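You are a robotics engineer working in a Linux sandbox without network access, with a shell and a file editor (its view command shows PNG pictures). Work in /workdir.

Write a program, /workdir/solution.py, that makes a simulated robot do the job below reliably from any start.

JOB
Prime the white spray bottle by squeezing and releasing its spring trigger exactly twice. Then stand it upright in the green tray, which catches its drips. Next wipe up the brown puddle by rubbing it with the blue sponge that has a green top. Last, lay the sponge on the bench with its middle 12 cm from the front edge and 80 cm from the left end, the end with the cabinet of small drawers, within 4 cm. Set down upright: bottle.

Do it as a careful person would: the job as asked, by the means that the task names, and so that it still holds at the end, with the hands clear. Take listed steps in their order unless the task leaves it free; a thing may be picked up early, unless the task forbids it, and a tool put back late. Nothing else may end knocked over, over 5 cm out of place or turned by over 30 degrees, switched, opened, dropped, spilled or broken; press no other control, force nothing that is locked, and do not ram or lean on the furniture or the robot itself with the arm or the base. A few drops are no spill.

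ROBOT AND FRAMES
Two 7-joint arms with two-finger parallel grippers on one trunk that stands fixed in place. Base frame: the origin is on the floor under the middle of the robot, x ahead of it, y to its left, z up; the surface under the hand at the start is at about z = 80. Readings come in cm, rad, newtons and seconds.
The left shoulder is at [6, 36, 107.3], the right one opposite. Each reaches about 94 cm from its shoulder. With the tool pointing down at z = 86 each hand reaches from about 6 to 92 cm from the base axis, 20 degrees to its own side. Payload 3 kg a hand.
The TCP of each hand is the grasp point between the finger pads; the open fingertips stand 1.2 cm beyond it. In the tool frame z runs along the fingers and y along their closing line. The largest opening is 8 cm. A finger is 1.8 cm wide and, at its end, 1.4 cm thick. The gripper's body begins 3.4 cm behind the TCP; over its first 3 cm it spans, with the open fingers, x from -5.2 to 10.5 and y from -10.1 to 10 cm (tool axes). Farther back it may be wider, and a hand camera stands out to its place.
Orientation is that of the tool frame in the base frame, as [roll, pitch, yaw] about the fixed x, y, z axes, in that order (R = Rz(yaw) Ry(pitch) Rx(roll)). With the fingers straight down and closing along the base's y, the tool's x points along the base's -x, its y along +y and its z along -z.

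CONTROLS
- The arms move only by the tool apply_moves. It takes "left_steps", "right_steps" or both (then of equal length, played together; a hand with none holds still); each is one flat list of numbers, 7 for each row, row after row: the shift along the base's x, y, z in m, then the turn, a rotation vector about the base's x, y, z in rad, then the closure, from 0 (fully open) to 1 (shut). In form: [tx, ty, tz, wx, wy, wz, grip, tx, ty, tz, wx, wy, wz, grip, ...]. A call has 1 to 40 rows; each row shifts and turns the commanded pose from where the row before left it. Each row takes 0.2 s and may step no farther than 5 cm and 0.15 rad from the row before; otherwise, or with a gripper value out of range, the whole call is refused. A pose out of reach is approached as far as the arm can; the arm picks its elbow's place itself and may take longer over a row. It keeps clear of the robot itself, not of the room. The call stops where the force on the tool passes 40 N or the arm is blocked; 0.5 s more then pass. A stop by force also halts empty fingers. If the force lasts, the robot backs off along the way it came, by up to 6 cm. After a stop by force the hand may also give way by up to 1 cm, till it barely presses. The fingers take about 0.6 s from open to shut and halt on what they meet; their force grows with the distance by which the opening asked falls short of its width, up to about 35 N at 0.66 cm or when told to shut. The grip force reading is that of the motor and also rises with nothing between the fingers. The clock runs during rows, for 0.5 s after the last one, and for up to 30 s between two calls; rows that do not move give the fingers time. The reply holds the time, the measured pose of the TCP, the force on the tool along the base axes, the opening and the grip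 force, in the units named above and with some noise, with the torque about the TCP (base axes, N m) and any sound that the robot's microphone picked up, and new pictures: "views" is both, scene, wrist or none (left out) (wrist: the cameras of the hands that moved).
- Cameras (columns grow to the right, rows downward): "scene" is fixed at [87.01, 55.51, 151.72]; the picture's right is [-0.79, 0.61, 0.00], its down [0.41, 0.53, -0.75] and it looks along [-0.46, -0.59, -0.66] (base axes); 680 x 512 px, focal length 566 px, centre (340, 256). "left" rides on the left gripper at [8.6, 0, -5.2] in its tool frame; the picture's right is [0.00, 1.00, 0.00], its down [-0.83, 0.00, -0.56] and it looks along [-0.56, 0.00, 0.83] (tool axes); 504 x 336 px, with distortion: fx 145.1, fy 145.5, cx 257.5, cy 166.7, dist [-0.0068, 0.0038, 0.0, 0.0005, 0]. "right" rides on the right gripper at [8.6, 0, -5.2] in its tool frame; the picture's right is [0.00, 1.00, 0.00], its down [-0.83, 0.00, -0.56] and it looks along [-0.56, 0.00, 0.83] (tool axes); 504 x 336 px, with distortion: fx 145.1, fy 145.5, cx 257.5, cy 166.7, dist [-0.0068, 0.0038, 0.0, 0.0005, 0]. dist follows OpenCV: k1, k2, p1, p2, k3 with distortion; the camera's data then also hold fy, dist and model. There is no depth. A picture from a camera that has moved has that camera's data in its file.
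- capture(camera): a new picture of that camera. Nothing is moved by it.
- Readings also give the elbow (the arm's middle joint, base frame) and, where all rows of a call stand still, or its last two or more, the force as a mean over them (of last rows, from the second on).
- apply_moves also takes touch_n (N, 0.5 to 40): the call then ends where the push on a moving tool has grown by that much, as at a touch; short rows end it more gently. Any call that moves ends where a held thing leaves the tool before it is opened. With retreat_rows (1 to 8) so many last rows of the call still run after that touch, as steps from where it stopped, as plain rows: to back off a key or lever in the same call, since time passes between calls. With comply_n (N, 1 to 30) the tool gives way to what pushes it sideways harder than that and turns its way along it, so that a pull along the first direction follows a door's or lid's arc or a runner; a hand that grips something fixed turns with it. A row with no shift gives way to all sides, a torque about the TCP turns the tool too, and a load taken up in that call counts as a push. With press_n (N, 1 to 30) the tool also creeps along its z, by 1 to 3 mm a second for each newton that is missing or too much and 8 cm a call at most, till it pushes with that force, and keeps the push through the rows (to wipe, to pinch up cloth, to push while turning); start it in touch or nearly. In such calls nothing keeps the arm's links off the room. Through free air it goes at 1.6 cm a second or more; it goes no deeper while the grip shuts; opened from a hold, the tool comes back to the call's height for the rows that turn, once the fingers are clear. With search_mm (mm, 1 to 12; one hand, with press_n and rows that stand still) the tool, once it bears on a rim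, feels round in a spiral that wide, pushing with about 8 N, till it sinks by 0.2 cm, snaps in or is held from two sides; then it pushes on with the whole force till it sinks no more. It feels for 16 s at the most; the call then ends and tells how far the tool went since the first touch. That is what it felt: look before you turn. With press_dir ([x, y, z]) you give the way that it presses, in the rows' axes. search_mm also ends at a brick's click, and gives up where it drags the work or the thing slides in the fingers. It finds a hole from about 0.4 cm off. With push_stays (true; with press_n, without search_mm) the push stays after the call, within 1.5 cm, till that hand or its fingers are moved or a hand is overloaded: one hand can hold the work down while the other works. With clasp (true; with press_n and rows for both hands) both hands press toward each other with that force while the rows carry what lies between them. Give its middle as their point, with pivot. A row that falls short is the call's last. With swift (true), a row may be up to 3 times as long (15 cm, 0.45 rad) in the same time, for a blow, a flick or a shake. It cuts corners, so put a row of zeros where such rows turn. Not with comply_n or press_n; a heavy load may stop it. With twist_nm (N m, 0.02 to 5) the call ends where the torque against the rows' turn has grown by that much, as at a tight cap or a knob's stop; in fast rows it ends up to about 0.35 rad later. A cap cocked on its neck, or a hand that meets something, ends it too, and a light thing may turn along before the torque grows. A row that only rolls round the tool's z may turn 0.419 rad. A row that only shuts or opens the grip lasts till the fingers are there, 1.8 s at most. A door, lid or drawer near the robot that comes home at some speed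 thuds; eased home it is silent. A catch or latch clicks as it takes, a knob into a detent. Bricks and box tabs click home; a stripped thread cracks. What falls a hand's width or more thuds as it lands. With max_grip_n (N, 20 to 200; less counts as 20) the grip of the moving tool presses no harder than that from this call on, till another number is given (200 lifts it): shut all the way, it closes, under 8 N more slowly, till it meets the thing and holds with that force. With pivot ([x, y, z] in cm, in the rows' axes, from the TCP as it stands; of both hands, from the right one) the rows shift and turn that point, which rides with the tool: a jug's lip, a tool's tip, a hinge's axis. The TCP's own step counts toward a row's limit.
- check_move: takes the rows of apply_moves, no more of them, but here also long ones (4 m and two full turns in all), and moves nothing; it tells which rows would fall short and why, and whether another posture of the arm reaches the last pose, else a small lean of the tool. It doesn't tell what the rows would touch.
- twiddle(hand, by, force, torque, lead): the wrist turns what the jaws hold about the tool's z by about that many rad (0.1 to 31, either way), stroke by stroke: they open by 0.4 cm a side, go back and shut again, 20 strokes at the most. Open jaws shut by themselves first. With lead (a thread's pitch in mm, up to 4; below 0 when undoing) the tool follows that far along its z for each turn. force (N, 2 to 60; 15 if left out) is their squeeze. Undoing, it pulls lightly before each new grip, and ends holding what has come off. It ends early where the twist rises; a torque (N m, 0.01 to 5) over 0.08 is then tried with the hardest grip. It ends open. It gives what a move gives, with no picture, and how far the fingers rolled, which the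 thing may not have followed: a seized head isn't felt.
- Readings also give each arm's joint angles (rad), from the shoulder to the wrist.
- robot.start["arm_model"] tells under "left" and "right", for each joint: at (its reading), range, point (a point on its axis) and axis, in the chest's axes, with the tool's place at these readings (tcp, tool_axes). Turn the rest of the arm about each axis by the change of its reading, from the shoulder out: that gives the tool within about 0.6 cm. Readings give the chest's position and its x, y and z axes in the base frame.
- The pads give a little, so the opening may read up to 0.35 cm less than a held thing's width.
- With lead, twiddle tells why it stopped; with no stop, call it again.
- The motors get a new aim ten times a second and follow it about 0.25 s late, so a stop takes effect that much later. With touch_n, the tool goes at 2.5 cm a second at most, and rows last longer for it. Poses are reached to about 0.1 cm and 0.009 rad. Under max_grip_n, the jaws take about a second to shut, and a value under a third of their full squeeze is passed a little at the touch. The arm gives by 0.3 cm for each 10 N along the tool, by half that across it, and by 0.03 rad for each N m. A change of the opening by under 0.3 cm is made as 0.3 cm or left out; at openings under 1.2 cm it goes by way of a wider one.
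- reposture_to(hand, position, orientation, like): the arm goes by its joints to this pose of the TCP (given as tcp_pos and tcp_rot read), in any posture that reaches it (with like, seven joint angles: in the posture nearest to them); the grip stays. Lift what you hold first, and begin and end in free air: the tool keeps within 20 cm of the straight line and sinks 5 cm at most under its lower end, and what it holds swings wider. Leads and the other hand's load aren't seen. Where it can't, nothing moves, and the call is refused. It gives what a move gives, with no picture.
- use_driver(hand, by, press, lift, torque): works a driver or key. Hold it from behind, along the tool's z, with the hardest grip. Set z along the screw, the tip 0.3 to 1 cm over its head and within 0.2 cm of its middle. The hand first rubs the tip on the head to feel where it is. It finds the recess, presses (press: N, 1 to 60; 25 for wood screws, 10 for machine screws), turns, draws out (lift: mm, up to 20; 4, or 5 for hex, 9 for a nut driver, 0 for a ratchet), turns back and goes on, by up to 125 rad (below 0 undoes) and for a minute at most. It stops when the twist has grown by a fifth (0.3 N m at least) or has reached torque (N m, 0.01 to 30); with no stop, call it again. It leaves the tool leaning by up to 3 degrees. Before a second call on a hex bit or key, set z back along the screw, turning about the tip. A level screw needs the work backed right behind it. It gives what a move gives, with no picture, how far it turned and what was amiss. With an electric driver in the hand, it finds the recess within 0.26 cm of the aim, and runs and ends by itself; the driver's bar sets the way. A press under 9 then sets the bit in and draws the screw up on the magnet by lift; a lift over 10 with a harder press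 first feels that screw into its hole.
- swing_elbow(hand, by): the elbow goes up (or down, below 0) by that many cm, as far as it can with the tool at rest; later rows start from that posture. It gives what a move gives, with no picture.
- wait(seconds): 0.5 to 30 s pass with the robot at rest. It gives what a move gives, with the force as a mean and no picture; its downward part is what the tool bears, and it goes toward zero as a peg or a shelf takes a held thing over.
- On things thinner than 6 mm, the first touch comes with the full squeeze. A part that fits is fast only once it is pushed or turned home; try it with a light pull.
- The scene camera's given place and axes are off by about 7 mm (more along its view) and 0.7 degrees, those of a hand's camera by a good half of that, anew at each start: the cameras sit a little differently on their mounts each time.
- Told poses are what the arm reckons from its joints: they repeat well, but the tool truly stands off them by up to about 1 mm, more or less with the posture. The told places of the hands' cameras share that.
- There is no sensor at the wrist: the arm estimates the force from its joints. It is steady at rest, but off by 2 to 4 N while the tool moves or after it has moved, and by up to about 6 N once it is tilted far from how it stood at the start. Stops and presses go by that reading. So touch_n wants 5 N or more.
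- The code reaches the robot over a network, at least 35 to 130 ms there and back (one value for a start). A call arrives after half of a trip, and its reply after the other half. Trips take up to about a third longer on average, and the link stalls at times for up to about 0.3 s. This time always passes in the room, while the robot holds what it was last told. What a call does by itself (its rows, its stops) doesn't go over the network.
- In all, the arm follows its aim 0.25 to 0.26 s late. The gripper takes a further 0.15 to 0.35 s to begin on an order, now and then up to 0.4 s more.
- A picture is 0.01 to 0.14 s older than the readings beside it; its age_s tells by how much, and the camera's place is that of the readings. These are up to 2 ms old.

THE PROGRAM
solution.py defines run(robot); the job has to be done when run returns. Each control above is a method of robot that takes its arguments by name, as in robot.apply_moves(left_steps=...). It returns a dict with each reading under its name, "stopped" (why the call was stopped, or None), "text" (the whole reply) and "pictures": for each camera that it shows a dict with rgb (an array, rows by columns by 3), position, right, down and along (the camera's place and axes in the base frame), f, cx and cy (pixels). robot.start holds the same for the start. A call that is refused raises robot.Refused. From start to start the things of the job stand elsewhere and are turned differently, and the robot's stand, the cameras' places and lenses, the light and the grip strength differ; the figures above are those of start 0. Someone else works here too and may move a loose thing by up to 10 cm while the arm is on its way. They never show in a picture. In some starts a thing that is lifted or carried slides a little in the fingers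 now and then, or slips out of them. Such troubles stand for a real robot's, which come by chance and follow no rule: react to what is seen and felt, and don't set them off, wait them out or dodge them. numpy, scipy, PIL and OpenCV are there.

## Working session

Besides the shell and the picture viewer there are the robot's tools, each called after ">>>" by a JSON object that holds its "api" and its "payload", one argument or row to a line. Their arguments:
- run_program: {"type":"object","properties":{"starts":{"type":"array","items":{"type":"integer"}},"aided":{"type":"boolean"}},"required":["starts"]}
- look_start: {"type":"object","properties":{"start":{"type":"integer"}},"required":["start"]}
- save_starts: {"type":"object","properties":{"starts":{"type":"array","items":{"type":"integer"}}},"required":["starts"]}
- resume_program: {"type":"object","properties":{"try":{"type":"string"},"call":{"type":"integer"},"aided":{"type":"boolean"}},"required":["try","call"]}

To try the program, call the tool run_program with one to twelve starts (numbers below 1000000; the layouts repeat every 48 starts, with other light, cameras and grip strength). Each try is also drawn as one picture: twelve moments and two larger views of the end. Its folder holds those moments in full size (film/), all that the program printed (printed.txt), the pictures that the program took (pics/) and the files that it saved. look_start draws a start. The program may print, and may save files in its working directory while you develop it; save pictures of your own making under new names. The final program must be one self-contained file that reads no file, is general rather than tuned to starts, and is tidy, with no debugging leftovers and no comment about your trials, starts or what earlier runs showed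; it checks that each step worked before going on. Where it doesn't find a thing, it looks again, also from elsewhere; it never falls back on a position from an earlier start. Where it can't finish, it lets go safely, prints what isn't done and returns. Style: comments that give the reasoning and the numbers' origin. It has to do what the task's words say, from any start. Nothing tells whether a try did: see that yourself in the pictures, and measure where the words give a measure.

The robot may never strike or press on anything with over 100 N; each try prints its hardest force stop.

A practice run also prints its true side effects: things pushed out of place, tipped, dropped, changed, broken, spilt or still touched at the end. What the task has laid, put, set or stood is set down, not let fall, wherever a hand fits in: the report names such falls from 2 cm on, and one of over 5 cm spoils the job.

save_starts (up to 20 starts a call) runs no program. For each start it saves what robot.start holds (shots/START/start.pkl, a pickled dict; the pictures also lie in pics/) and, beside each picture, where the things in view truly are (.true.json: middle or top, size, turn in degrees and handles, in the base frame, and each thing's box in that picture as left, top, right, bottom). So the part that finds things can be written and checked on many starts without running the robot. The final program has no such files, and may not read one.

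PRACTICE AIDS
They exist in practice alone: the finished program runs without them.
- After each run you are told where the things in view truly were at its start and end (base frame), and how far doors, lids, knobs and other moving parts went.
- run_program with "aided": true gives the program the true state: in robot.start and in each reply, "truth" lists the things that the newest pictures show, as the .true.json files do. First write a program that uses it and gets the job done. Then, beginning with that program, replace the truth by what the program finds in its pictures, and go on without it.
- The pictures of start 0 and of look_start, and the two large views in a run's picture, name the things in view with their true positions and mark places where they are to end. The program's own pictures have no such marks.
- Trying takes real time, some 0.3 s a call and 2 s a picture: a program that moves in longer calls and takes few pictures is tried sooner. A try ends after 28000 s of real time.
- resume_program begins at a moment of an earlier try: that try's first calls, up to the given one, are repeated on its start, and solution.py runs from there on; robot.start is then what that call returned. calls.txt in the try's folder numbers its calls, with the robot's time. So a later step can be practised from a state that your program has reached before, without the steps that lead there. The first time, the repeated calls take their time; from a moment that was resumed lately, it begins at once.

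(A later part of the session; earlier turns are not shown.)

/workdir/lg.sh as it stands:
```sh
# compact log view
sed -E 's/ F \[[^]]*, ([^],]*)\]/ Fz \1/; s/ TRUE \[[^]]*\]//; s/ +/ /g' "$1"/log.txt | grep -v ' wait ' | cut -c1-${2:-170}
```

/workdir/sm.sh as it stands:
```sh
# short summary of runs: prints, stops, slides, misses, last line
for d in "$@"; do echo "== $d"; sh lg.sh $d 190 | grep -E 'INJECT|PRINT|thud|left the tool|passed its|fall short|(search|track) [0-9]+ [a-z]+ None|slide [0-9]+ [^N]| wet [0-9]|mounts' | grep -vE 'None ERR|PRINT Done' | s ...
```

>>> {"api": "run_program", "payload": {
  "starts": [101,102,106,107,124,115,132,112],
  "aided": true
}}

```text
start 101: the program ran to its end; ended at 325 s after 207 calls; force stops 0; side effects: none; picture: runs/021_start101/film.png
truly, at the start (base frame, cm): bench cleaner bottle trigger middle [64.1, -31.1, 98.0], turned to -0.0 degrees (shut 0.0, open 20.0); bench cleaner bottle middle [67.2, -30.6, 91.2], turned 8.0 degrees; passed parts tray top [57.3, -48.0, 80.3], turned 95.0 degrees; sponge middle [67.0, 20.0, 81.6]; workbench front strip top [62.5, 20.0, 80.0], turned -90.0 degrees; passed parts tray middle [57.3, -48.0, 81.1], turned 95.0 degrees; cable tie middle [81.6, 11.5, 80.2], turned 91.0 degrees; power bank middle [81.1, 23.7, 80.7], turned -84.0 degrees; wire offcut middle [83.5, -23.1, 80.1], turned -30.0 degrees; soldering iron middle [92.3, -33.0, 84.0], turned -90.0 degrees; servo lead middle [86.7, 13.7, 80.3]; splitter board middle [81.5, -2.5, 80.4], turned -102.0 degrees
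truly, at the end (base frame, cm): bench cleaner bottle trigger middle [57.6, -51.5, 98.4], turned to -0.0 degrees (shut 0.0, open 20.0); bench cleaner bottle middle [57.4, -48.5, 91.6], turned 95.0 degrees; passed parts tray top [57.3, -48.0, 80.3], turned 94.0 degrees; sponge middle [62.0, 29.4, 81.6]; workbench front strip top [62.5, 20.0, 80.0], turned -90.0 degrees; passed parts tray middle [57.3, -48.0, 81.1], turned 94.0 degrees; power bank middle [81.1, 23.7, 80.7], turned -84.0 degrees
truly, parts that move: bench cleaner bottle trigger turns from 0 (shut) to 20 (open) degrees: -0 at the start, -0 to 20 on the way, -0 at the end; number two servo shaft turns from -90 (shut) to 90 (open) degrees: 20 at the start, 20 to 20 on the way, 20 at the end
stand_in_tray: the bottle has been moved
the bottle is not in the fingers
stand_in_tray: the bottle is not in the fingers
the bottle is not in the fingers
stand_in_tray: the right hand was stopped in row 6 (right hand): the held thing left the tool; the commanded pose is now the measured one
wipe: the sponge is not in the fingers
Done.

start 102: the program ran to its end; ended at 290 s after 199 calls; force stops 0; side effects: none; picture: runs/021_start102/film.png
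truly, at the start (base frame, cm): bench cleaner bottle trigger middle [51.7, -6.9, 98.0], turned to -0.0 degrees (shut 0.0, open 20.0); bench cleaner bottle middle [54.2, -8.6, 91.2], turned -34.0 degrees; passed parts tray top [70.6, -16.7, 80.3], turned 14.0 degrees; sponge middle [68.6, 20.0, 81.6]; workbench front strip top [62.5, 20.0, 80.0], turned -90.0 degrees; passed parts tray middle [70.6, -16.7, 81.1], turned 14.0 degrees; wire offcut middle [80.0, -21.1, 80.1], turned -80.0 degrees; power bank middle [81.1, 23.7, 80.7], turned -85.0 degrees; wire offcut middle [83.5, -23.1, 80.1], turned -30.0 degrees; cable tie middle [81.6, 11.5, 80.2], turned 91.0 degrees; splitter board middle [81.5, -2.5, 80.4], turned -102.0 degrees
truly, at the end (base frame, cm): bench cleaner bottle trigger middle [67.2, -17.5, 98.4], turned to -0.0 degrees (shut 0.0, open 20.0); bench cleaner bottle middle [70.2, -16.8, 91.6], turned 13.0 degrees; passed parts tray top [70.6, -16.7, 80.3], turned 14.0 degrees; sponge middle [62.4, 29.4, 81.6]; workbench front strip top [62.5, 20.0, 80.0], turned -90.0 degrees; power bank middle [81.1, 23.7, 80.7], turned -85.0 degrees
truly, parts that move: bench cleaner bottle trigger turns from 0 (shut) to 20 (open) degrees: -0 at the start, -0 to 20 on the way, -0 at the end
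the bottle is not in the fingers
stand_in_tray: the bottle is not in the fingers
the bottle is not in the fingers
stand_in_tray: the bottle is not in the fingers
wipe: the sponge is not in the fingers
Done.

start 106: the program ran to its end; ended at 256 s after 175 calls; force stops 0; side effects: none; picture: runs/021_start106/film.png
truly, at the start (base frame, cm): bench cleaner bottle trigger middle [70.3, -1.7, 98.0], turned to -0.0 degrees (shut 0.0, open 20.0); bench cleaner bottle middle [71.2, 1.3, 91.2], turned 73.0 degrees; passed parts tray top [61.8, -15.1, 80.3], turned -158.0 degrees; sponge middle [72.0, 25.0, 81.6]; workbench front strip top [67.5, 25.0, 80.0], turned -90.0 degrees; power bank middle [86.1, 28.7, 80.7], turned -84.0 degrees; cable tie middle [86.6, 16.5, 80.2], turned 91.0 degrees
truly, at the end (base frame, cm): bench cleaner bottle trigger middle [58.5, -16.2, 98.4], turned to -0.0 degrees (shut 0.0, open 20.0); bench cleaner bottle middle [61.3, -15.1, 91.6], turned 23.0 degrees; passed parts tray top [61.8, -15.1, 80.3], turned -158.0 degrees; sponge middle [67.1, 35.1, 81.6]; workbench front strip top [67.5, 25.0, 80.0], turned -90.0 degrees
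truly, parts that move: bench cleaner bottle trigger turns from 0 (shut) to 20 (open) degrees: -0 at the start, -0 to 20 on the way, -0 at the end; number two servo shaft turns from -90 (shut) to 90 (open) degrees: 20 at the start, 20 to 20 on the way, 20 at the end
prime: the bottle has been moved
the bottle is not in the fingers
stand_in_tray: the bottle is not in the fingers
wipe: the sponge is not in the fingers
Done.

start 107: the program ran to its end; ended at 312 s after 191 calls; force stops 0; side effects: none; picture: runs/021_start107/film.png
truly, at the start (base frame, cm): bench cleaner bottle trigger middle [57.6, -30.1, 98.0], turned to -0.0 degrees (shut 0.0, open 20.0); bench cleaner bottle middle [58.1, -27.1, 91.2], turned 79.0 degrees; passed parts tray top [68.1, -52.9, 80.3], turned -70.0 degrees; sponge middle [67.0, 20.0, 81.6]; workbench front strip top [62.5, 20.0, 80.0], turned -90.0 degrees; passed parts tray middle [68.1, -52.9, 81.1], turned -70.0 degrees; cable tie middle [81.6, 11.5, 80.2], turned 91.0 degrees; power bank middle [81.1, 23.7, 80.7], turned -84.0 degrees; soldering iron middle [92.3, -33.0, 84.0], turned -90.0 degrees
truly, at the end (base frame, cm): bench cleaner bottle trigger middle [69.4, -56.1, 98.4], turned to -0.0 degrees (shut 0.0, open 20.0); bench cleaner bottle middle [68.4, -53.2, 91.6], turned 109.0 degrees; passed parts tray top [68.1, -52.9, 80.3], turned -70.0 degrees; sponge middle [62.2, 30.1, 81.6]; workbench front strip top [62.5, 20.0, 80.0], turned -90.0 degrees; power bank middle [81.1, 23.7, 80.7], turned -84.0 degrees
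truly, parts that move: bench cleaner bottle trigger turns from 0 (shut) to 20 (open) degrees: -0 at the start, -0 to 20 on the way, -0 at the end; number two servo shaft turns from -90 (shut) to 90 (open) degrees: 20 at the start, 20 to 20 on the way, 20 at the end
prime: the bottle has been moved
the bottle is not in the fingers
stand_in_tray: the bottle is not in the fingers
wipe: the sponge is not in the fingers
Done.

start 124: the program ran to its end; ended at 404 s after 112 calls; force stops 0; side effects: sponge was laid on the spill, not wiped over it; picture: runs/021_start124/film.png
truly, at the start (base frame, cm): bench cleaner bottle trigger middle [85.3, -24.2, 98.0], turned to -0.0 degrees (shut 0.0, open 20.0); bench cleaner bottle middle [84.2, -27.1, 91.2], turned -111.0 degrees; passed parts tray top [69.0, -30.4, 80.3], turned -164.0 degrees; sponge middle [78.3, 14.1, 81.6]; workbench front strip top [72.5, 15.0, 80.0], turned -90.0 degrees; passed parts tray middle [69.0, -30.4, 81.1], turned -164.0 degrees; power bank middle [91.1, 18.7, 80.7], turned -84.0 degrees; cable tie middle [91.6, 6.5, 80.2], turned 91.0 degrees
truly, at the end (base frame, cm): bench cleaner bottle trigger middle [86.0, -22.6, 98.0], turned to -0.0 degrees (shut 0.0, open 20.0); bench cleaner bottle middle [84.8, -25.5, 91.2], turned -112.0 degrees; passed parts tray top [69.0, -30.4, 80.3], turned -164.0 degrees; sponge middle [78.3, 14.1, 81.6]; workbench front strip top [72.5, 15.0, 80.0], turned -90.0 degrees
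truly, parts that move: bench cleaner bottle trigger turns from 0 (shut) to 20 (open) degrees: -0 at the start, -0 to 20 on the way, -0 at the end; soldering station switch turns from 0 (shut) to 24 (open) degrees: -0 at the start, -0 to -0 on the way, -0 at the end
stand_in_tray: the bottle stands out of reach
stand_in_tray: the bottle stands out of reach
stand_in_tray: the bottle stands out of reach
stand_in_tray: the bottle stands out of reach
stand_in_tray: the bottle stands out of reach
stand_in_tray: the bottle stands out of reach
stand_in_tray: the bottle stands out of reach
stand_in_tray: the bottle stands out of reach
Not done: stand_in_tray, wipe, lay_sponge

start 115: the program ran to its end; ended at 238 s after 153 calls; force stops 0; side effects: none; picture: runs/021_start115/film.png
truly, at the start (base frame, cm): bench cleaner bottle trigger middle [58.7, -16.2, 98.0], turned to -0.0 degrees (shut 0.0, open 20.0); bench cleaner bottle middle [61.8, -16.7, 91.2], turned -9.0 degrees; passed parts tray top [64.7, -32.6, 80.3], turned 110.0 degrees; sponge middle [71.5, 19.2, 81.6]; workbench front strip top [67.5, 20.0, 80.0], turned -90.0 degrees; passed parts tray middle [64.7, -32.6, 81.1], turned 110.0 degrees; power bank middle [86.1, 23.7, 80.7], turned -85.0 degrees; cable tie middle [86.6, 11.5, 80.2], turned 91.0 degrees
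truly, at the end (base frame, cm): bench cleaner bottle trigger middle [63.3, -29.4, 98.4], turned to -0.0 degrees (shut 0.0, open 20.0); bench cleaner bottle middle [64.4, -32.3, 91.6], turned -70.0 degrees; passed parts tray top [64.7, -32.6, 80.3], turned 110.0 degrees; sponge middle [67.1, 29.1, 81.6]; workbench front strip top [67.5, 20.0, 80.0], turned -90.0 degrees
truly, parts that move: bench cleaner bottle trigger turns from 0 (shut) to 20 (open) degrees: -0 at the start, -0 to 20 on the way, -0 at the end; number two servo shaft turns from -90 (shut) to 90 (open) degrees: 20 at the start, 20 to 20 on the way, 20 at the end
stand_in_tray: the bottle has been moved
the bottle is not in the fingers
stand_in_tray: the bottle is not in the fingers
wipe: the sponge is not in the fingers
Done.

start 132: the program ran to its end; ended at 311 s after 192 calls; force stops 0; side effects: none; picture: runs/021_start132/film.png
truly, at the start (base frame, cm): bench cleaner bottle trigger middle [76.5, -4.0, 98.0], turned to -0.0 degrees (shut 0.0, open 20.0); bench cleaner bottle middle [74.5, -6.3, 91.2], turned -132.0 degrees; passed parts tray top [76.3, -22.9, 80.3], turned -129.0 degrees; sponge middle [75.9, 19.2, 81.6]; workbench front strip top [72.5, 20.0, 80.0], turned -90.0 degrees; passed parts tray middle [76.3, -22.9, 81.1], turned -129.0 degrees
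truly, at the end (base frame, cm): bench cleaner bottle trigger middle [73.9, -25.4, 98.4], turned to -0.0 degrees (shut 0.0, open 20.0); bench cleaner bottle middle [75.9, -23.0, 91.6], turned 51.0 degrees; passed parts tray top [76.3, -22.9, 80.3], turned -129.0 degrees; sponge middle [72.2, 30.6, 81.6]; workbench front strip top [72.5, 20.0, 80.0], turned -90.0 degrees
truly, parts that move: bench cleaner bottle trigger turns from 0 (shut) to 20 (open) degrees: -0 at the start, -0 to 20 on the way, -0 at the end
stand_in_tray: the tray has been moved
the bottle is not in the fingers
stand_in_tray: the bottle is not in the fingers
wipe: the sponge is not in the fingers
Done.

start 112: the program ran to its end; ended at 339 s after 197 calls; force stops 0; side effects: none; picture: runs/021_start112/film.png
truly, at the start (base frame, cm): bench cleaner bottle trigger middle [82.8, -5.9, 98.0], turned to -0.0 degrees (shut 0.0, open 20.0); bench cleaner bottle middle [79.7, -6.1, 91.2], turned -177.0 degrees; passed parts tray top [72.1, -22.0, 80.3], turned 130.0 degrees; sponge middle [72.0, 25.0, 81.6]; workbench front strip top [67.5, 25.0, 80.0], turned -90.0 degrees; passed parts tray middle [72.1, -22.0, 81.1], turned 130.0 degrees; soldering iron middle [97.3, -28.0, 84.0], turned -90.0 degrees; splitter board middle [86.5, 2.5, 80.4], turned -102.0 degrees; power bank middle [86.1, 28.7, 80.7], turned -85.0 degrees
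truly, at the end (base frame, cm): bench cleaner bottle trigger middle [74.2, -24.4, 98.4], turned to -0.0 degrees (shut 0.0, open 20.0); bench cleaner bottle middle [72.3, -22.0, 91.6], turned 130.0 degrees; passed parts tray top [72.1, -22.0, 80.3], turned 130.0 degrees; sponge middle [67.0, 34.3, 81.6]; workbench front strip top [67.5, 25.0, 80.0], turned -90.0 degrees
truly, parts that move: bench cleaner bottle trigger turns from 0 (shut) to 20 (open) degrees: -0 at the start, -0 to 20 on the way, -0 at the end; soldering station switch turns from 0 (shut) to 24 (open) degrees: -0 at the start, -0 to -0 on the way, -0 at the end; heat dial turns from 0 (shut) to 270 (open) degrees: 0 at the start, 0 to 0 on the way, 0 at the end; number two servo shaft turns from -90 (shut) to 90 (open) degrees: 20 at the start, 20 to 20 on the way, 20 at the end
stand_in_tray: the bottle is not where it was
the bottle is not in the fingers
stand_in_tray: the bottle is not in the fingers
wipe: the sponge is not in the fingers
Done.
```

```bash
cd /workdir; sh lg.sh runs/021_start124 210 | sed -n '30,62p' | cut -c1-200; sh sm.sh runs/021_start10[12] | cut -c1-160;  sh lg.sh runs/021_start102 130 | grep -E 'carry_bottle|slide|INJECT|PRINT' | sed -E 's/[a-z_]+\/[a-z_]+\/([a-z_]+) apply/\1/'
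```

```text
INJECT stale [ 84.55 -26.19 80. ] [ 93.53 -25.61 80. ]
35 44.7 find/travel/rise apply r [70.17, -18.51, 109.72] Fz 0.2 w 8.0 g 0.0 
36 46.5 travel/rise/move apply r [70.25, -18.62, 119.96] Fz 1.3 w 8.0 g 0.1 
37 49.8 _f2/find/travel repos r [64.97, -22.03, 119.95] Fz 1.9 w 8.0 g 0.1 
 search 38 tray [ 68.42 -30.45 80. ] yaw 16 tilt 0 m 0.98 None ERR [-0.58 -0.05 0. ] -0
39 56.5 survey/take_turn/travel repos r [42.07, -58.02, 119.99] Fz 1.9 w 8.0 g 0.0 
40 59.5 restage/survey/travel repos l [60.01, 71.99, 119.94] Fz 0.1 w 8.0 g 0.0 
42 62.3 restage/survey/travel repos l [60.04, 20.1, 120.04] Fz 2.3 w 8.0 g 0.1 
44 65.0 find/take_turn/travel repos l [42.05, 58.0, 119.95] Fz 2.3 w 8.0 g 0.0 
45 66.8 _f2/find/travel repos r [65.08, -21.91, 119.93] Fz 0.8 w 8.0 g 0.1 
 search 46 tray [ 68.52 -30.35 80. ] yaw 16 tilt 0 m 0.98 None ERR [-0.48 0.05 0. ] 0
47 68.9 find/take_turn/travel repos r [42.01, -58.01, 119.93] Fz 2.2 w 8.0 g 0.1 
48 71.5 _f2/find/travel repos l [59.99, 20.1, 119.96] Fz 0.7 w 8.0 g 0.0 
 search 49 sponge [78.17 13.92 80. ] yaw 137 tilt 0 m 0.88 83.2 ERR [-0.13 -0.18 0. ] 
PRINT stand_in_tray: the bottle stands out of reach
50 104.2 find/take_turn/travel repos l [41.95, 57.97, 119.96] Fz 1.0 w 8.0 g 0.0 
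51 106.7 _f2/find/travel repos r [65.03, -22.1, 119.98] Fz 2.2 w 8.0 g 0.0 
 search 52 tray [ 68.41 -30.43 80. ] yaw 16 tilt 0 m 0.98 None ERR [-0.59 -0.03 0. ] 0
53 113.2 survey/take_turn/travel repos r [42.03, -57.98, 119.95] Fz 1.5 w 8.0 g 0.2 
54 115.0 _f2/find/travel repos r [65.12, -21.8, 120.03] Fz 2.3 w 8.0 g 0.0 
 search 55 tray [ 68.4 -30.42 80. ] yaw 16 tilt 0 m 0.98 None ERR [-0.6 -0.02 0. ] -0
56 117.3 find/take_turn/travel repos r [41.99, -58.03, 120.04] Fz 1.3 w 8.0 g 0.1 
57 119.9 _f2/find/travel repos l [59.94, 20.16, 120.01] Fz 2.2 w 8.0 g 0.0 
 search 58 sponge [78.19 13.92 80. ] yaw 138 tilt 0 m 0.88 83.2 ERR [-0.11 -0.18 0. ] 
PRINT stand_in_tray: the bottle stands out of reach
59 151.8 find/take_turn/travel repos l [41.9, 58.25, 119.94] Fz 2.7 w 8.0 g 0.1 
60 154.4 _f2/find/travel repos r [65.01, -22.05, 119.98] Fz 1.0 w 8.0 g 0.0 
 search 61 tray [ 68.44 -30.44 80. ] yaw 16 tilt 0 m 0.98 None ERR [-0.56 -0.04 0. ] -0
62 159.8 survey/take_turn/travel repos r [41.94, -58.07, 119.94] Fz 2.3 w 8.0 g 0.1 
63 161.8 _f2/find/travel repos r [64.95, -21.93, 120.02] Fz 3.8 w 8.0 g 0.1 
 search 64 tray [ 68.47 -30.44 80. ] yaw 16 tilt 0 m 0.98 None ERR [-0.53 -0.04 0. ] 0
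65 164.7 find/take_turn/travel repos r [42.07, -57.93, 119.91] Fz 1.4 w 8.0 g 0.0 
66 166.5 _f2/find/travel repos l [60.01, 20.05, 120.0] Fz 1.5 w 8.0 g 0.1 
== runs/021_start101
INJECT plan 0 bottle2 carry2
INJECT stale [ 64.68 -30.94 80. ] [ 71.73 -36.54 80. ]
PRINT stand_in_tray: the bottle has been moved
INJECT loosen
PRINT the bottle is not in the fingers
PRINT stand_in_tray: the bottle is not in the fingers
88 110.4 move_bottle/carry_bottle/move apply r [63.2, -34.54, 104.45] Fz -0.7 w 0.0 g 25.7 stopped in row 6 (right hand): the held thing left the tool; the comm
PRINT the bottle is not in the fingers
PRINT stand_in_tray: the right hand was stopped in row 6 (right hand): the held thing left the tool; the commanded pose is now the measured one
 wet 136 (2646, ([60.54, 9.73]))
INJECT drop sponge
PRINT wipe: the sponge is not in the fingers
 wet 204 (0, '')
corner (([ 50.2 , 109.64, 80. ]), (0.0)) clicks 2 strokes 2 puddle (([56.45, 5.5 ]), ([64.45, 14. ])) cpu 13.877913715
== runs/021_start102
INJECT plan 0 tray rub
INJECT stale [ 70.3 -16.91 80. ] [ 76.12 -23.78 80. ]
PRINT the bottle is not in the fingers
PRINT stand_in_tray: the bottle is not in the fingers
 search 60 bottle None 0
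INJECT loosen
PRINT the bottle is not in the fingers
PRINT stand_in_tray: the bottle is not in the fingers
 wet 132 (2611, ([60.51, 9.73]))
143 187.2 use_sponge/pick_sponge/grip apply l [68.48, 20.1, 82.23] Fz 1.1 w 3.09 g 11.0 stopped in row 3 (left hand): the held thing left the tool; the commande
INJECT drop sponge
PRINT wipe: the sponge is not in the fingers
172 237.3 use_sponge/pick_sponge/grip apply l [60.72, 9.84, 82.23] Fz 2.3 w 3.09 g 10.0 stopped in row 3 (left hand): the held thing left the tool; the commande
 wet 196 (0, '')
INJECT plan 0 tray rub
INJECT stale [ 70.3 -16.91 80. ] [ 76.12 -23.78 80. ]
 slide 52 None true off [-0.21 0.03 -0.05] tilt 0 yaw 1
53 68.7 move r [53.64, -7.94, 101.69] Fz -0.8 w 2.5 g 0.0 
PRINT the bottle is not in the fingers
PRINT stand_in_tray: the bottle is not in the fingers
 slide 75 None true off [-0.09 0.12 -0.06] tilt 0 yaw 0
76 98.4 move r [53.44, -8.03, 101.4] Fz -6.5 w 2.4 g 40.1 
 slide 77 None true off [-0.05 0.13 -0.05] tilt 0 yaw 0
78 101.5 move r [57.58, -10.19, 101.36] Fz -4.4 w 2.4 g 39.8 
 slide 79 None true off [-0.22 -0.07 -0.01] tilt 1 yaw -0
80 103.4 move r [57.59, -10.01, 104.39] Fz -6.1 w 2.4 g 40.3 
INJECT loosen
81 104.9 _look r [57.62, -10.02, 104.43] Fz -0.7 w 2.89 g 0.1 
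82 106.7 _look r [57.62, -10.02, 104.43] Fz -0.5 w 0.0 g 30.9 
PRINT the bottle is not in the fingers
PRINT stand_in_tray: the bottle is not in the fingers
 slide 103 None true off [-0.11 -0.05 -0.05] tilt 0 yaw -0
104 135.2 move r [57.66, -9.98, 104.34] Fz -6.1 w 2.4 g 39.9 
 slide 105 None true off [-0.29 -0.07 0.01] tilt 0 yaw 0
106 137.6 move r [71.11, -16.66, 104.41] Fz -5.5 w 2.4 g 39.8 
 slide 107 None true off [-0.23 -0.09 -0.06] tilt 0 yaw 0
INJECT drop sponge
PRINT wipe: the sponge is not in the fingers
PRINT Done.
```

```bash
cd /workdir && ls && wc -l parts/* && cat build.sh && cat parts/40_job.py
```

```text
__pycache__
build.sh
col.py
lg.sh
lib.py
ortho.py
padfit.py
padoff.pkl
parts
parts_v1
pics
runs
shots
show.py
sm.sh
solution.py
start0
study.py
t1.py
t2.py
t3.py
t4.py
tplan.py
tslide.py
tslide2.py
tvis.py
v
  127 parts/00_head.py
  366 parts/10_vision.py
  201 parts/20_kin.py
  181 parts/30_robot.py
  550 parts/40_job.py
   67 parts/90_dev.py
   46 parts/91_inject.py
   27 parts/e1.py
   43 parts/e2.py
   43 parts/e3.py
   18 parts/e4.py
   28 parts/e5.py
   56 parts/xcore.py
 1753 total
cd /workdir
cat parts/00_head.py parts/10_vision.py parts/20_kin.py parts/30_robot.py parts/40_job.py > solution.py
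[ -n "$1" ] && cat parts/90_dev.py >> solution.py
[ "$1" = inject ] && cat parts/91_inject.py >> solution.py
python3 -m py_compile solution.py
# --------------------------------------------------------------------------------- job

STROKES = 2
TRIES = 8               # for each step, before it is given up
TRAY_FLOOR = 0.3        # over the bench
TRAY_RIM = 2.2
TRAY_INSIDE = np.array([6.8, 4.3])      # half length and half width of that floor
TRAY_OUTSIDE = np.array([7.5, 5.0])
OVER_BENCH = 1.2        # the bottle is carried so low that it stays standing if it slips out
OVER_RIM = 4.2          # clears the rim after a slide of 2 cm; a fall from here is still short
FOOT = BOTTLE.parts[0][1]
TURNING_ROOM = 5.5      # from the neck's axis; the foot's corners reach 4.3 cm
CLEAR_OF_RIM = 0.6      # a little over the error of seeing tray and bottle
SPONGE_PLACE = np.array([12.0, -80.0, 0.0])     # from the bench's front left corner
SPONGE_GRIP_Z = 2.2     # the fingertips then stay 1 cm over the bench
SPONGE_SQUEEZED = 2.8   # foam squashed this far holds well and keeps a broad underside
WIPE_FORCE = 6.0
CELL = 0.15             # of the grid on which wet spots are noted; about a pixel
TRAY_POINTS = box(np.linspace(-7, 7, 8), np.linspace(-4.5, 4.5, 6), (1.5,))


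def upright(pose):
    return standing(*pose.position[:2], pose.yaw)


def stands_in(bottle, tray):
    foot = tray.local(bottle.place(FOOT))[:, :2]
    return bool((np.abs(foot) < TRAY_INSIDE + 0.3).all())


def place_in(tray, yaw):
    """Where the bottle is to stand, heading about that way: along the tray and a little back,
    so that the nozzle, which drips, is well over the tray too."""
    yaw += wrap(tray.yaw - yaw, np.pi)
    return standing(*(tray.position - 0.7 * heading(yaw))[:2], yaw)


def from_tray(place, tray):
    """Distance of a place from the tray's outline, seen from above; 0 over the tray."""
    return np.linalg.norm(np.maximum(np.abs(tray.local(place)[:2]) - TRAY_OUTSIDE, 0))


def by_tray(bottle, tray, margin):
    """Whether the bottle's foot is over the tray or within that margin of it."""
    return min(from_tray(point, tray) for point in bottle.place(FOOT)) < margin


def beside_tray(bottle, tray):
    """The nearest place to the tray, on the bottle's side, where the bottle is free to turn."""
    way = heading(np.arctan2(*(bottle.position - tray.position)[1::-1]))
    places = (tray.position + way * length for length in itertools.count(5.0, 0.2))
    return next(place for place in places if from_tray(place, tray) > TURNING_ROOM)


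def next_stage(here, target, turn, tray):
    """The end of the next stage of a carry, and the height for it.

    A bottle that comes loose stays standing on bench or tray floor, but topples off the rim.
    So it is brought beside the tray and turned there, low and with a look every 12 cm, and
    then goes over the rim in one move.
    """
    place = target.position
    if from_tray(place, tray) == 0:
        place = beside_tray(here, tray)
        ready = np.linalg.norm(place - here.position) < 1.5 and abs(turn) < 0.15
        if ready or from_tray(here.position, tray) == 0:
            return target, OVER_RIM
    share = 1 / np.ceil(max(np.linalg.norm(place - here.position) / 12, abs(turn) / 1.6))
    x, y, _ = here.position + share * (place - here.position)
    return standing(x, y, here.yaw + share * turn), OVER_BENCH


def aligned(seen, expected, shape):
    """Of the poses in which a thing looks the same, the one turned least from the expected."""
    return standing(*seen.position[:2], expected.yaw + wrap(seen.yaw - expected.yaw, shape.period))


def check_unmoved(shape, seen, expected, slack):
    if not seen:
        raise Trouble(f"the {shape.name} is not where it was")
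    if gap(seen, expected) > slack or abs(wrap(seen.yaw - expected.yaw, shape.period)) > 0.35:
        raise Trouble(f"the {shape.name} has been moved")


def hand_clearance(poses, bottle):
    """Room between the upright bottle and a hand that points down, low over the bench."""
    # Discs (x, y, radius) that cover the hand's body, its wrist and its camera.
    discs = np.array([[0, -7.5, 3.5], [0, 7.5, 3.5], [0, 0, 7.0], [8.5, 0, 2.5]])
    centres = np.array([pose.place(discs * [1, 1, 0]) for pose in poses])
    return (np.linalg.norm((centres - bottle.position)[..., :2], axis=-1) - discs[:, 2]).min() - 6


def rubbing_path(spots, yaw):
    """Places for the sponge's middle that rub to and fro over all the spots. The strokes run
    across the sponge, in lanes at most 4 cm apart, less than half of its length."""
    frame = standing(0, 0, yaw)
    local = spots @ frame.axes[:2, :2]
    middle, half = (local.max(0) + local.min(0)) / 2, np.ptp(local, axis=0) / 2
    spread, stroke = max(half[0] - 2.0, 0.0), max(half[1], 3.0)
    lanes = np.linspace(-spread, spread, 1 + int(np.ceil(spread / 2)))
    corners = [(0, 0)] + [(lane, side * stroke) for lane in lanes for side in (-1, 1, -1)] + [(0, 0)]
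    return [frame.place([*(middle + corner), 0]) for corner in corners]


class Job(Body):
    """The task's steps. Each starts from what is known and seen, so it can be run again."""

    def __init__(self, robot):
        super().__init__(robot)
        self.strokes = 0
        self.bottle = None      # where these were last seen
        self.tray = None
        self.corner = None
        self.puddle = None      # all of it, as first seen
        self.wet = None         # what is left of it
        self.scene_first = True
        self.restagings = 0

    # ------------------------------------------------------------------------- looking

    def look_for(self, shape, camera):
        """A view in which, unless it is sought, the bottle with its colours is left out."""
        view = self.look(camera)
        if shape is not BOTTLE and self.bottle:
            view.hide(BOTTLE.solids(self.bottle))
        return view

    def find(self, shape, hand):
        """Looks for a thing from one vantage after another, then with the other hand."""
        for looker in sorted(HANDS, key=lambda other: other != hand):
            self.take_turn(looker)
            for vantage in VANTAGES[looker]:
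                self.travel(looker, vantage)
                found = search(self.look_for(shape, looker), shape)
                if found:
                    return found
        raise Trouble(f"the {shape.name} is not to be seen")

    def find_bottle(self):
        """The scene camera may be off by 4 cm, but it sees the bottle from the side, where
        the orange shows. It takes turns with the hands, in case one of them is misled."""
        if not self.bottle and self.scene_first:
            for hand in HANDS:
                self.travel(hand, PARKED[hand])
            self.bottle, self.scene_first = search(self.look("scene"), BOTTLE), False
        if not self.bottle:
            self.scene_first = True
            self.bottle = self.find(BOTTLE, "right")

    def follow_bottle(self, hand, slack):
        """Looks again from close by: someone may have moved the bottle meanwhile."""
        expected, self.bottle = self.bottle, track(self.look(hand), BOTTLE, self.bottle)
        check_unmoved(BOTTLE, self.bottle, expected, slack)

    def get_ready(self):
        for hand in HANDS:
            self.rise(hand)
        for hand in HANDS:
            if hand not in self.mounts:
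                self.calibrate(hand)

    # ------------------------------------------------------------------------- priming

    def prime(self):
        while self.strokes < STROKES:
            self.find_bottle()
            plan = self.enter(squeeze_plans(self.arms, self.bottle, 0.3))
            if plan:
                self.pump(plan)
            else:
                self.restage(lambda pose: squeeze_plans(self.arms, pose, 0.6))

    def pump(self, plan):
        """Works the trigger of the standing bottle by shutting the jaws on trigger and collar."""
        hand = plan.hand
        for distance, slack in ((STAND_OFF, 5.0), (8.0, 1.5), (4.0, 1.0)):
            self.move(hand, self.bottle.holding(plan.grip).back(distance))
            self.follow_bottle(hand, slack)
        self.move(hand, self.bottle.holding(plan.grip).back(4.0))
        try:
            if self.feel(hand, self.bottle.holding(plan.grip), 5.0):
                raise Trouble("the fingers met something beside the trigger")
            while self.strokes < STROKES:
                self.stroke(plan)
        finally:
            self.leave_trigger(plan)

    def stroke(self, plan):
        """One squeeze and release. Trigger and collar span 6.3 cm at rest and about 4.9 cm at
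        the stop, where the pump clicks; without the trigger the jaws would close to 3.2 cm."""
        clicks = self.clicks
        self.grip(plan.hand, 0.0)
        at_stop = 4.2 < self.width(plan.hand) < 5.3
        self.grip(plan.hand, OPEN)
        if self.clicks == clicks and not at_stop:
            raise Trouble("the trigger was not pulled home")
        self.strokes += 1
        # Both jaws move but only the trigger yields, so the bottle walks on by half its travel.
        self.bottle = self.bottle.holding(on_bench([0.7, 0, 0]))
        self.centre_on_trigger(plan)

    def centre_on_trigger(self, plan):
        """Keeps the open jaws evenly round the bottle, so that it leans on neither finger."""
        for _ in range(4):
            self.move(plan.hand, self.bottle.holding(plan.grip), speed=3.0)
            if self.bottle_shift(plan.hand) < 0.25:
                return

    def leave_trigger(self, plan):
        """Draws the fingers out, watching that they don't take the bottle along."""
        for _ in range(3):
            self.move(plan.hand, self.pose(plan.hand).back(3.0), speed=4.0)
            if self.bottle_shift(plan.hand) < 1.0:
                break
            self.centre_on_trigger(plan)
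        self.move(plan.hand, self.pose(plan.hand).back(STAND_OFF - 3.0))

    def bottle_shift(self, hand):
        """Takes a close look at the bottle; returns how far it is from where it was thought."""
        thought, seen = self.bottle, refine(self.look(hand), BOTTLE, self.bottle)
        if seen.match > BOTTLE.least_match:
            self.bottle = seen
        return gap(thought, self.bottle)

    # ---------------------------------------------------------------- moving the bottle

    def restage(self, handy):
        """Turns or shifts the bottle as little as will make it `handy` for the arms."""
        self.restagings += 1
        if self.restagings > TRIES:
            raise Trouble("the bottle can't be stood within reach")
        self.survey()
        self.tray, sponge = self.find(TRAY, "right"), self.find(SPONGE, "left")
        changes = itertools.product((0, -5, 5, -10, -15), (0, -6, 6), (0, 0.6, -0.6, 1.2, -1.2))
        for dx, dy, turn in sorted(changes, key=lambda c: np.hypot(*c[:2]) / 10 + abs(c[2]))[1:]:
            goal = standing(*self.bottle.position[:2] + [dx, dy], self.bottle.yaw + turn)
            # Clear of the edge, of the clutter that begins 28 cm behind it, and of the things.
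            way = np.linspace(self.bottle.position, goal.position, 4)[1:]
            free = (6 < self.corner.local(goal.position)[0] < 24 and gap(goal, sponge) > 11
                    and min(from_tray(place, self.tray) for place in way) > TURNING_ROOM
                    and np.linalg.norm(self.puddle - goal.position[:2], axis=1).min() > 6)
            plans = carry_plans(self.arms, self.bottle, [goal.position], [turn])
            plan = free and handy(goal) and self.enter(plans)
            if plan:
                self.approach_bottle(plan)
                self.move_bottle(plan, goal)
                return
        raise Trouble("the bottle stands out of reach")

    def stand_in_tray(self):
        def plans_from(pose):
            stops = [beside_tray(pose, self.tray), self.tray.position]
            return carry_plans(self.arms, pose, stops, turns_onto(pose, self.tray))

        for _ in range(TRIES):
            self.find_bottle()
            self.tray = self.find(TRAY, "right")
            plan = self.enter(plans_from(self.bottle))
            if not plan:
                self.restage(lambda pose: any(plans_from(pose)))
                continue
            self.approach_bottle(plan)
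            if stands_in(self.bottle, self.tray):
                self.rise(plan.hand)
                return
            self.move_bottle(plan)
        raise Trouble("the bottle does not stand in the tray")

    def way_to_head(self, plan):
        return way_to_head(self.arms[plan.hand], self.bottle.holding(plan.grip))

    def approach_bottle(self, plan):
        for n, slack in enumerate((5.0, 1.5)):
            self.move(plan.hand, self.way_to_head(plan)[n])
            self.follow_bottle(plan.hand, slack)

    def move_bottle(self, plan, goal=None):
        """Takes the bottle by its head and stands it at the goal, or else in the tray."""
        hand = plan.hand
        over, grasp = self.way_to_head(plan)[2:]
        self.move(hand, over)
        if self.feel(hand, grasp):
            raise Trouble("the fingers met something over the bottle")
        trail = []
        try:
            self.grip(hand, 0.0)
            self.carry_bottle(plan, goal, trail)
            if self.lower_bottle(plan) > (TRAY_FLOOR + TRAY_RIM) / 2:
                raise Trouble("the bottle came down on something")
        except Trouble:
            self.take_back(plan, trail)
            raise
        finally:
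            self.let_go(hand)

    def holds_bottle(self, hand):
        return 1.9 < self.width(hand) < 2.9 and self.squeeze_force(hand) > 10     # 2.4 cm head

    def held_bottle(self, plan):
        if not self.holds_bottle(plan.hand):
            raise Trouble("the bottle is not in the fingers")
        return self.pose(plan.hand).holding(plan.grip.inverse())

    def notice_slide(self, plan, view, hanging):
        """Whether the bottle has slid in the fingers; the plan's grip is then put right.
        `hanging` is the upward force that was read when the bottle had just been lifted."""
        shift = slide(view, self.held_bottle(plan))
        # Its weight of 5.5 N goes off the hand once it has slid down onto something.
        if shift is None and self.upward_force(plan.hand) > hanging + 4.5:
            shift = -UP * OVER_BENCH
        if shift is not None:
            plan.grip = plan.grip.shifted(-shift)
        return shift is not None

    def follow_tray(self, view):
        """Notes where the tray is, if it shows. It is too light to be felt, so a tray that
        has moved with the bottle beside it may have been pushed, and must not be followed."""
        view.hide(BOTTLE.solids(self.bottle))
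        if view.shows(self.tray.place(TRAY_POINTS)) > 0.45:
            expected, seen = self.tray, track(view, TRAY, self.tray)
            if seen:
                self.tray = aligned(seen, expected, TRAY)
            check_unmoved(TRAY, seen, expected, 1.2 if by_tray(self.bottle, expected, CLEAR_OF_RIM) else 3.0)

    def carry_bottle(self, plan, goal, trail):
        """Takes the held bottle over the goal in stages, with a look after each. `trail` gets
        the places that it passes."""
        last_yaw, turn, hanging = self.bottle.yaw + plan.turn, plan.turn, np.inf
        for _ in range(25):
            view = self.look(plan.hand)
            slid = self.notice_slide(plan, view, hanging)
            self.bottle = self.held_bottle(plan)
            self.follow_tray(view)
            here = upright(self.bottle)
            target = goal or place_in(self.tray, last_yaw)
            turn += wrap(target.yaw - here.yaw - turn)
            if gap(here, target) < 0.5 and abs(turn) < 0.1 or slid and stands_in(here, self.tray):
                return
            trail.append(here)
            # Only over the rim is there no place to stand it for a new grip.
            if slid and not by_tray(here, self.tray, CLEAR_OF_RIM):
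                raise Trouble("the bottle has slid in the fingers and needs a new grip")
            there, height = next_stage(here, target, turn, self.tray)
            if self.bottle.position[2] < BENCH_Z + height - 0.5:
                self.move(plan.hand, here.shifted(UP * height).holding(plan.grip), speed=8.0)
                hanging = self.upward_force(plan.hand)
            else:
                speed = 10.0 if height == OVER_BENCH else 20.0
                self.move(plan.hand, there.shifted(UP * height).holding(plan.grip), speed)
                turn -= wrap(there.yaw - here.yaw)
        raise Trouble("the bottle could not be brought over its place")

    def lower_bottle(self, plan):
        """Lowers the bottle till it bears on something; returns how high over the bench."""
        hang = self.held_bottle(plan).position[2] - BENCH_Z
        self.feel(plan.hand, self.pose(plan.hand).shifted(-UP * (hang + 3.0)))
        bottle = self.held_bottle(plan)
        self.bottle = upright(bottle)
        return bottle.position[2] - BENCH_Z

    def take_back(self, plan, trail):
        """After a mishap, stands the bottle on the last free spot of its trail, if it is still
        in the fingers."""
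        free = [n for n, pose in enumerate(trail) if not by_tray(pose, self.tray, CLEAR_OF_RIM)]
        way = trail[max(free, default=0):][::-1]
        try:
            here = upright(self.held_bottle(plan))
            if way and gap(here, way[-1]) > 0.5:
                for pose in (here, *way):
                    self.move(plan.hand, pose.shifted(UP * OVER_RIM).holding(plan.grip), speed=15.0)
        except Trouble as trouble:
            print(trouble)
        if self.holds_bottle(plan.hand):
            self.lower_bottle(plan)
        else:
            self.bottle = None

    def let_go(self, hand):
        self.grip(hand, OPEN)
        self.move(hand, self.pose(hand).shifted(UP * 5.0), speed=10.0)

    # -------------------------------------------------------------------------- sponge

    def survey(self):
        """Finds what does not move: the bench's corner and the puddle."""
        self.take_turn("left")
        for vantage in CORNER_VANTAGES:
            if not self.corner:
                self.travel("left", vantage)
                self.corner = bench_corner(self.look("left"))
        if not self.corner:
            raise Trouble("the bench's corner is not to be seen")
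        # The puddle is the largest brown patch on the bare front 28 cm of the bench.
        xs, ys = self.corner.position[0] + np.arange(0, 28, 0.25), np.arange(-45, 70, 0.25)
        for vantage in VANTAGES["left"]:
            if self.puddle is None:
                self.travel("left", vantage)
                largest = max(brown_patches(self.look_for(None, "left"), xs, ys), key=len, default=[])
                if len(largest) * 0.25 ** 2 > 8:        # cm2; leads and stains are smaller
                    self.puddle = largest
        if self.puddle is None:
            raise Trouble("the puddle is not to be seen")

    def wet_spots(self):
        """What is wet in and round the puddle's place, from two sides because of glare."""
        middle = self.puddle.mean(0)
        xs, ys = (np.arange(value - 9, value + 9, CELL) for value in middle)
        spots = [np.empty((0, 2))]
        # With the TCP 27 cm up, the hand just clears the bottle.
        poses = [posed(middle[0] + 3, middle[1] + aside, BENCH_Z + 27, 0.0) for aside in (8, -4)]
        self.travel("left", self.arms["left"].entry(poses[0]))
        for pose in poses:
            self.move("left", pose)
            spots += [p for p in brown_patches(self.look_for(None, "left"), xs, ys) if len(p) >= 4]
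        return np.unique(np.vstack(spots), axis=0)

    def handy_yaws(self, place, yaws):
        """Those headings of the left hand, pointing down at a place, that its wrist allows."""
        arm = self.arms["left"]
        outward = np.arctan2(*(place - arm.shoulder)[1::-1])
        # The last joint reads about the hand's heading less that of the arm.
        yaws = [outward + wrap(yaw - outward + 0.8) - 0.8 for yaw in yaws]
        return [yaw for yaw in yaws if arm.low[6] + 0.4 < yaw - outward < arm.high[6] - 0.4]

    def pick_sponge(self):
        """Takes the sponge across its width; returns the hand's heading."""
        hand = "left"
        sponge = self.find(SPONGE, hand)
        self.take_turn(hand)
        grasps = {yaw: Pose(sponge.position + UP * SPONGE_GRIP_Z, hand_down(yaw))
                  for yaw in self.handy_yaws(sponge.position, [sponge.yaw, sponge.yaw + np.pi])}
        yaw = max(grasps, key=lambda y: min(hand_clearance([grasps[y]], self.bottle), 3) - abs(y + 0.4))
        grip = sponge.inverse().holding(grasps[yaw])
        self.travel(hand, self.arms[hand].entry(grasps[yaw]))
        for distance, slack in ((14.0, 3.0), (4.5, 1.5)):
            self.move(hand, sponge.holding(grip).back(distance))
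            seen = track(self.look_for(SPONGE, hand), SPONGE, sponge)
            check_unmoved(SPONGE, seen, sponge, slack)
            sponge = aligned(seen, sponge, SPONGE)
        self.move(hand, sponge.holding(grip).back(4.5))
        if self.feel(hand, sponge.holding(grip)):
            raise Trouble("the fingers met something over the sponge")
        self.grip(hand, SPONGE_SQUEEZED)
        return yaw

    def holds_sponge(self):
        return self.squeeze_force("left") > 3.0        # empty jaws at this opening read about 0

    def check_sponge_held(self):
        if not self.holds_sponge():
            raise Trouble("the sponge is not in the fingers")

    def carry_sponge(self, place, yaw_now, yaw):
        """Lifts the sponge 2 cm, enough for the flat things about, and takes it over a place."""
        start = self.pose("left").position
        for share in (0.0, 0.5, 1.0):
            self.check_sponge_held()
            x, y = (start + share * (place - start))[:2]
            height = BENCH_Z + SPONGE_GRIP_Z + 2.0
            self.move("left", posed(x, y, height, yaw_now + share * (yaw - yaw_now)), speed=12.0)
        self.check_sponge_held()

    def lower_sponge(self):
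        now = self.pose("left")
        self.feel("left", now.shifted(UP * (BENCH_Z + SPONGE_GRIP_Z - 0.4 - now.position[2])), 5.0)

    def rub(self, yaw_now):
        """Rubs over what is wet, with the hand turned so that it stays clear of the bottle."""
        def merit(yaw):
            poses = [Pose(place, hand_down(yaw)) for place in rubbing_path(self.wet, yaw)]
            return min(hand_clearance(poses, self.bottle), 3) - 0.2 * abs(yaw - yaw_now)

        middle = np.r_[self.wet.mean(0), BENCH_Z]
        yaw = max(self.handy_yaws(middle, yaw_now + np.arange(12) * np.pi / 6), key=merit)
        path = rubbing_path(self.wet, yaw)
        self.carry_sponge(path[0], yaw_now, yaw)
        self.lower_sponge()
        rows = []
        for one, other in itertools.pairwise(path):
            count = int(np.linalg.norm(other - one) / 1.6) + 1      # up to 8 cm/s
            rows += [np.r_[(other - one) / count, 0, 0, 0]] * count
        for _ in range(2):
            stopped = self.play("left", rows, press_n=WIPE_FORCE)
            self.check_sponge_held()
            if stopped:
                raise Trouble(f"the rubbing was {stopped}")
        return yaw

    def use_sponge(self, rubbing):
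        """Takes the sponge, rubs with it if asked to, and lays it in its place."""
        yaw = self.pick_sponge()
        try:
            if rubbing:
                yaw = self.rub(yaw)
            self.carry_sponge(self.corner.place(SPONGE_PLACE), yaw, np.clip(yaw, -2.5, 1.0))
        finally:
            if self.holds_sponge():
                self.lower_sponge()
            self.let_go("left")

    def wipe(self):
        """Rubs until the place is dry. The sponge is laid aside for each check, since in the
        hand it would hide the place from the camera."""
        self.survey()
        if self.wet is None:
            self.wet = np.vstack([self.puddle, self.wet_spots()])
        for _ in range(3):
            self.use_sponge(rubbing=True)
            self.wet = self.wet_spots()
            if not len(self.wet):
                return
        # Specks under 1 cm2 in all that three rubbings leave are marks in the wood.
        if len(self.wet) * CELL ** 2 > 1.0:
            raise Trouble("some of the puddle is left")

    def lay_sponge(self):
        goal = Pose(self.corner.place(SPONGE_PLACE), np.eye(3))
        for _ in range(TRIES):
            # Half of the allowed 4 cm is left for the error of seeing.
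            if gap(self.find(SPONGE, "left"), goal) < 2.0:
                return
            self.use_sponge(rubbing=False)
        raise Trouble("the sponge does not lie in its place")

    # ------------------------------------------------------------------------ the whole

    def attempt(self, step):
        """Runs a step until it works; False if it never does."""
        for _ in range(TRIES):
            try:
                step()
                return True
            except Trouble as trouble:
                print(f"{step.__name__}: {trouble}")
                try:
                    for hand in HANDS:
                        self.rise(hand)
                except Trouble as further:
                    print(f"while clearing the hands: {further}")
        return False


def run(robot):
    job = Job(robot)
    steps = [job.get_ready, job.prime, job.stand_in_tray, job.wipe, job.lay_sponge]
    for n, step in enumerate(steps):
        if not job.attempt(step):
            print("Not done:", ", ".join(left.__name__ for left in steps[n:]))
            return
    print("Done.")
```

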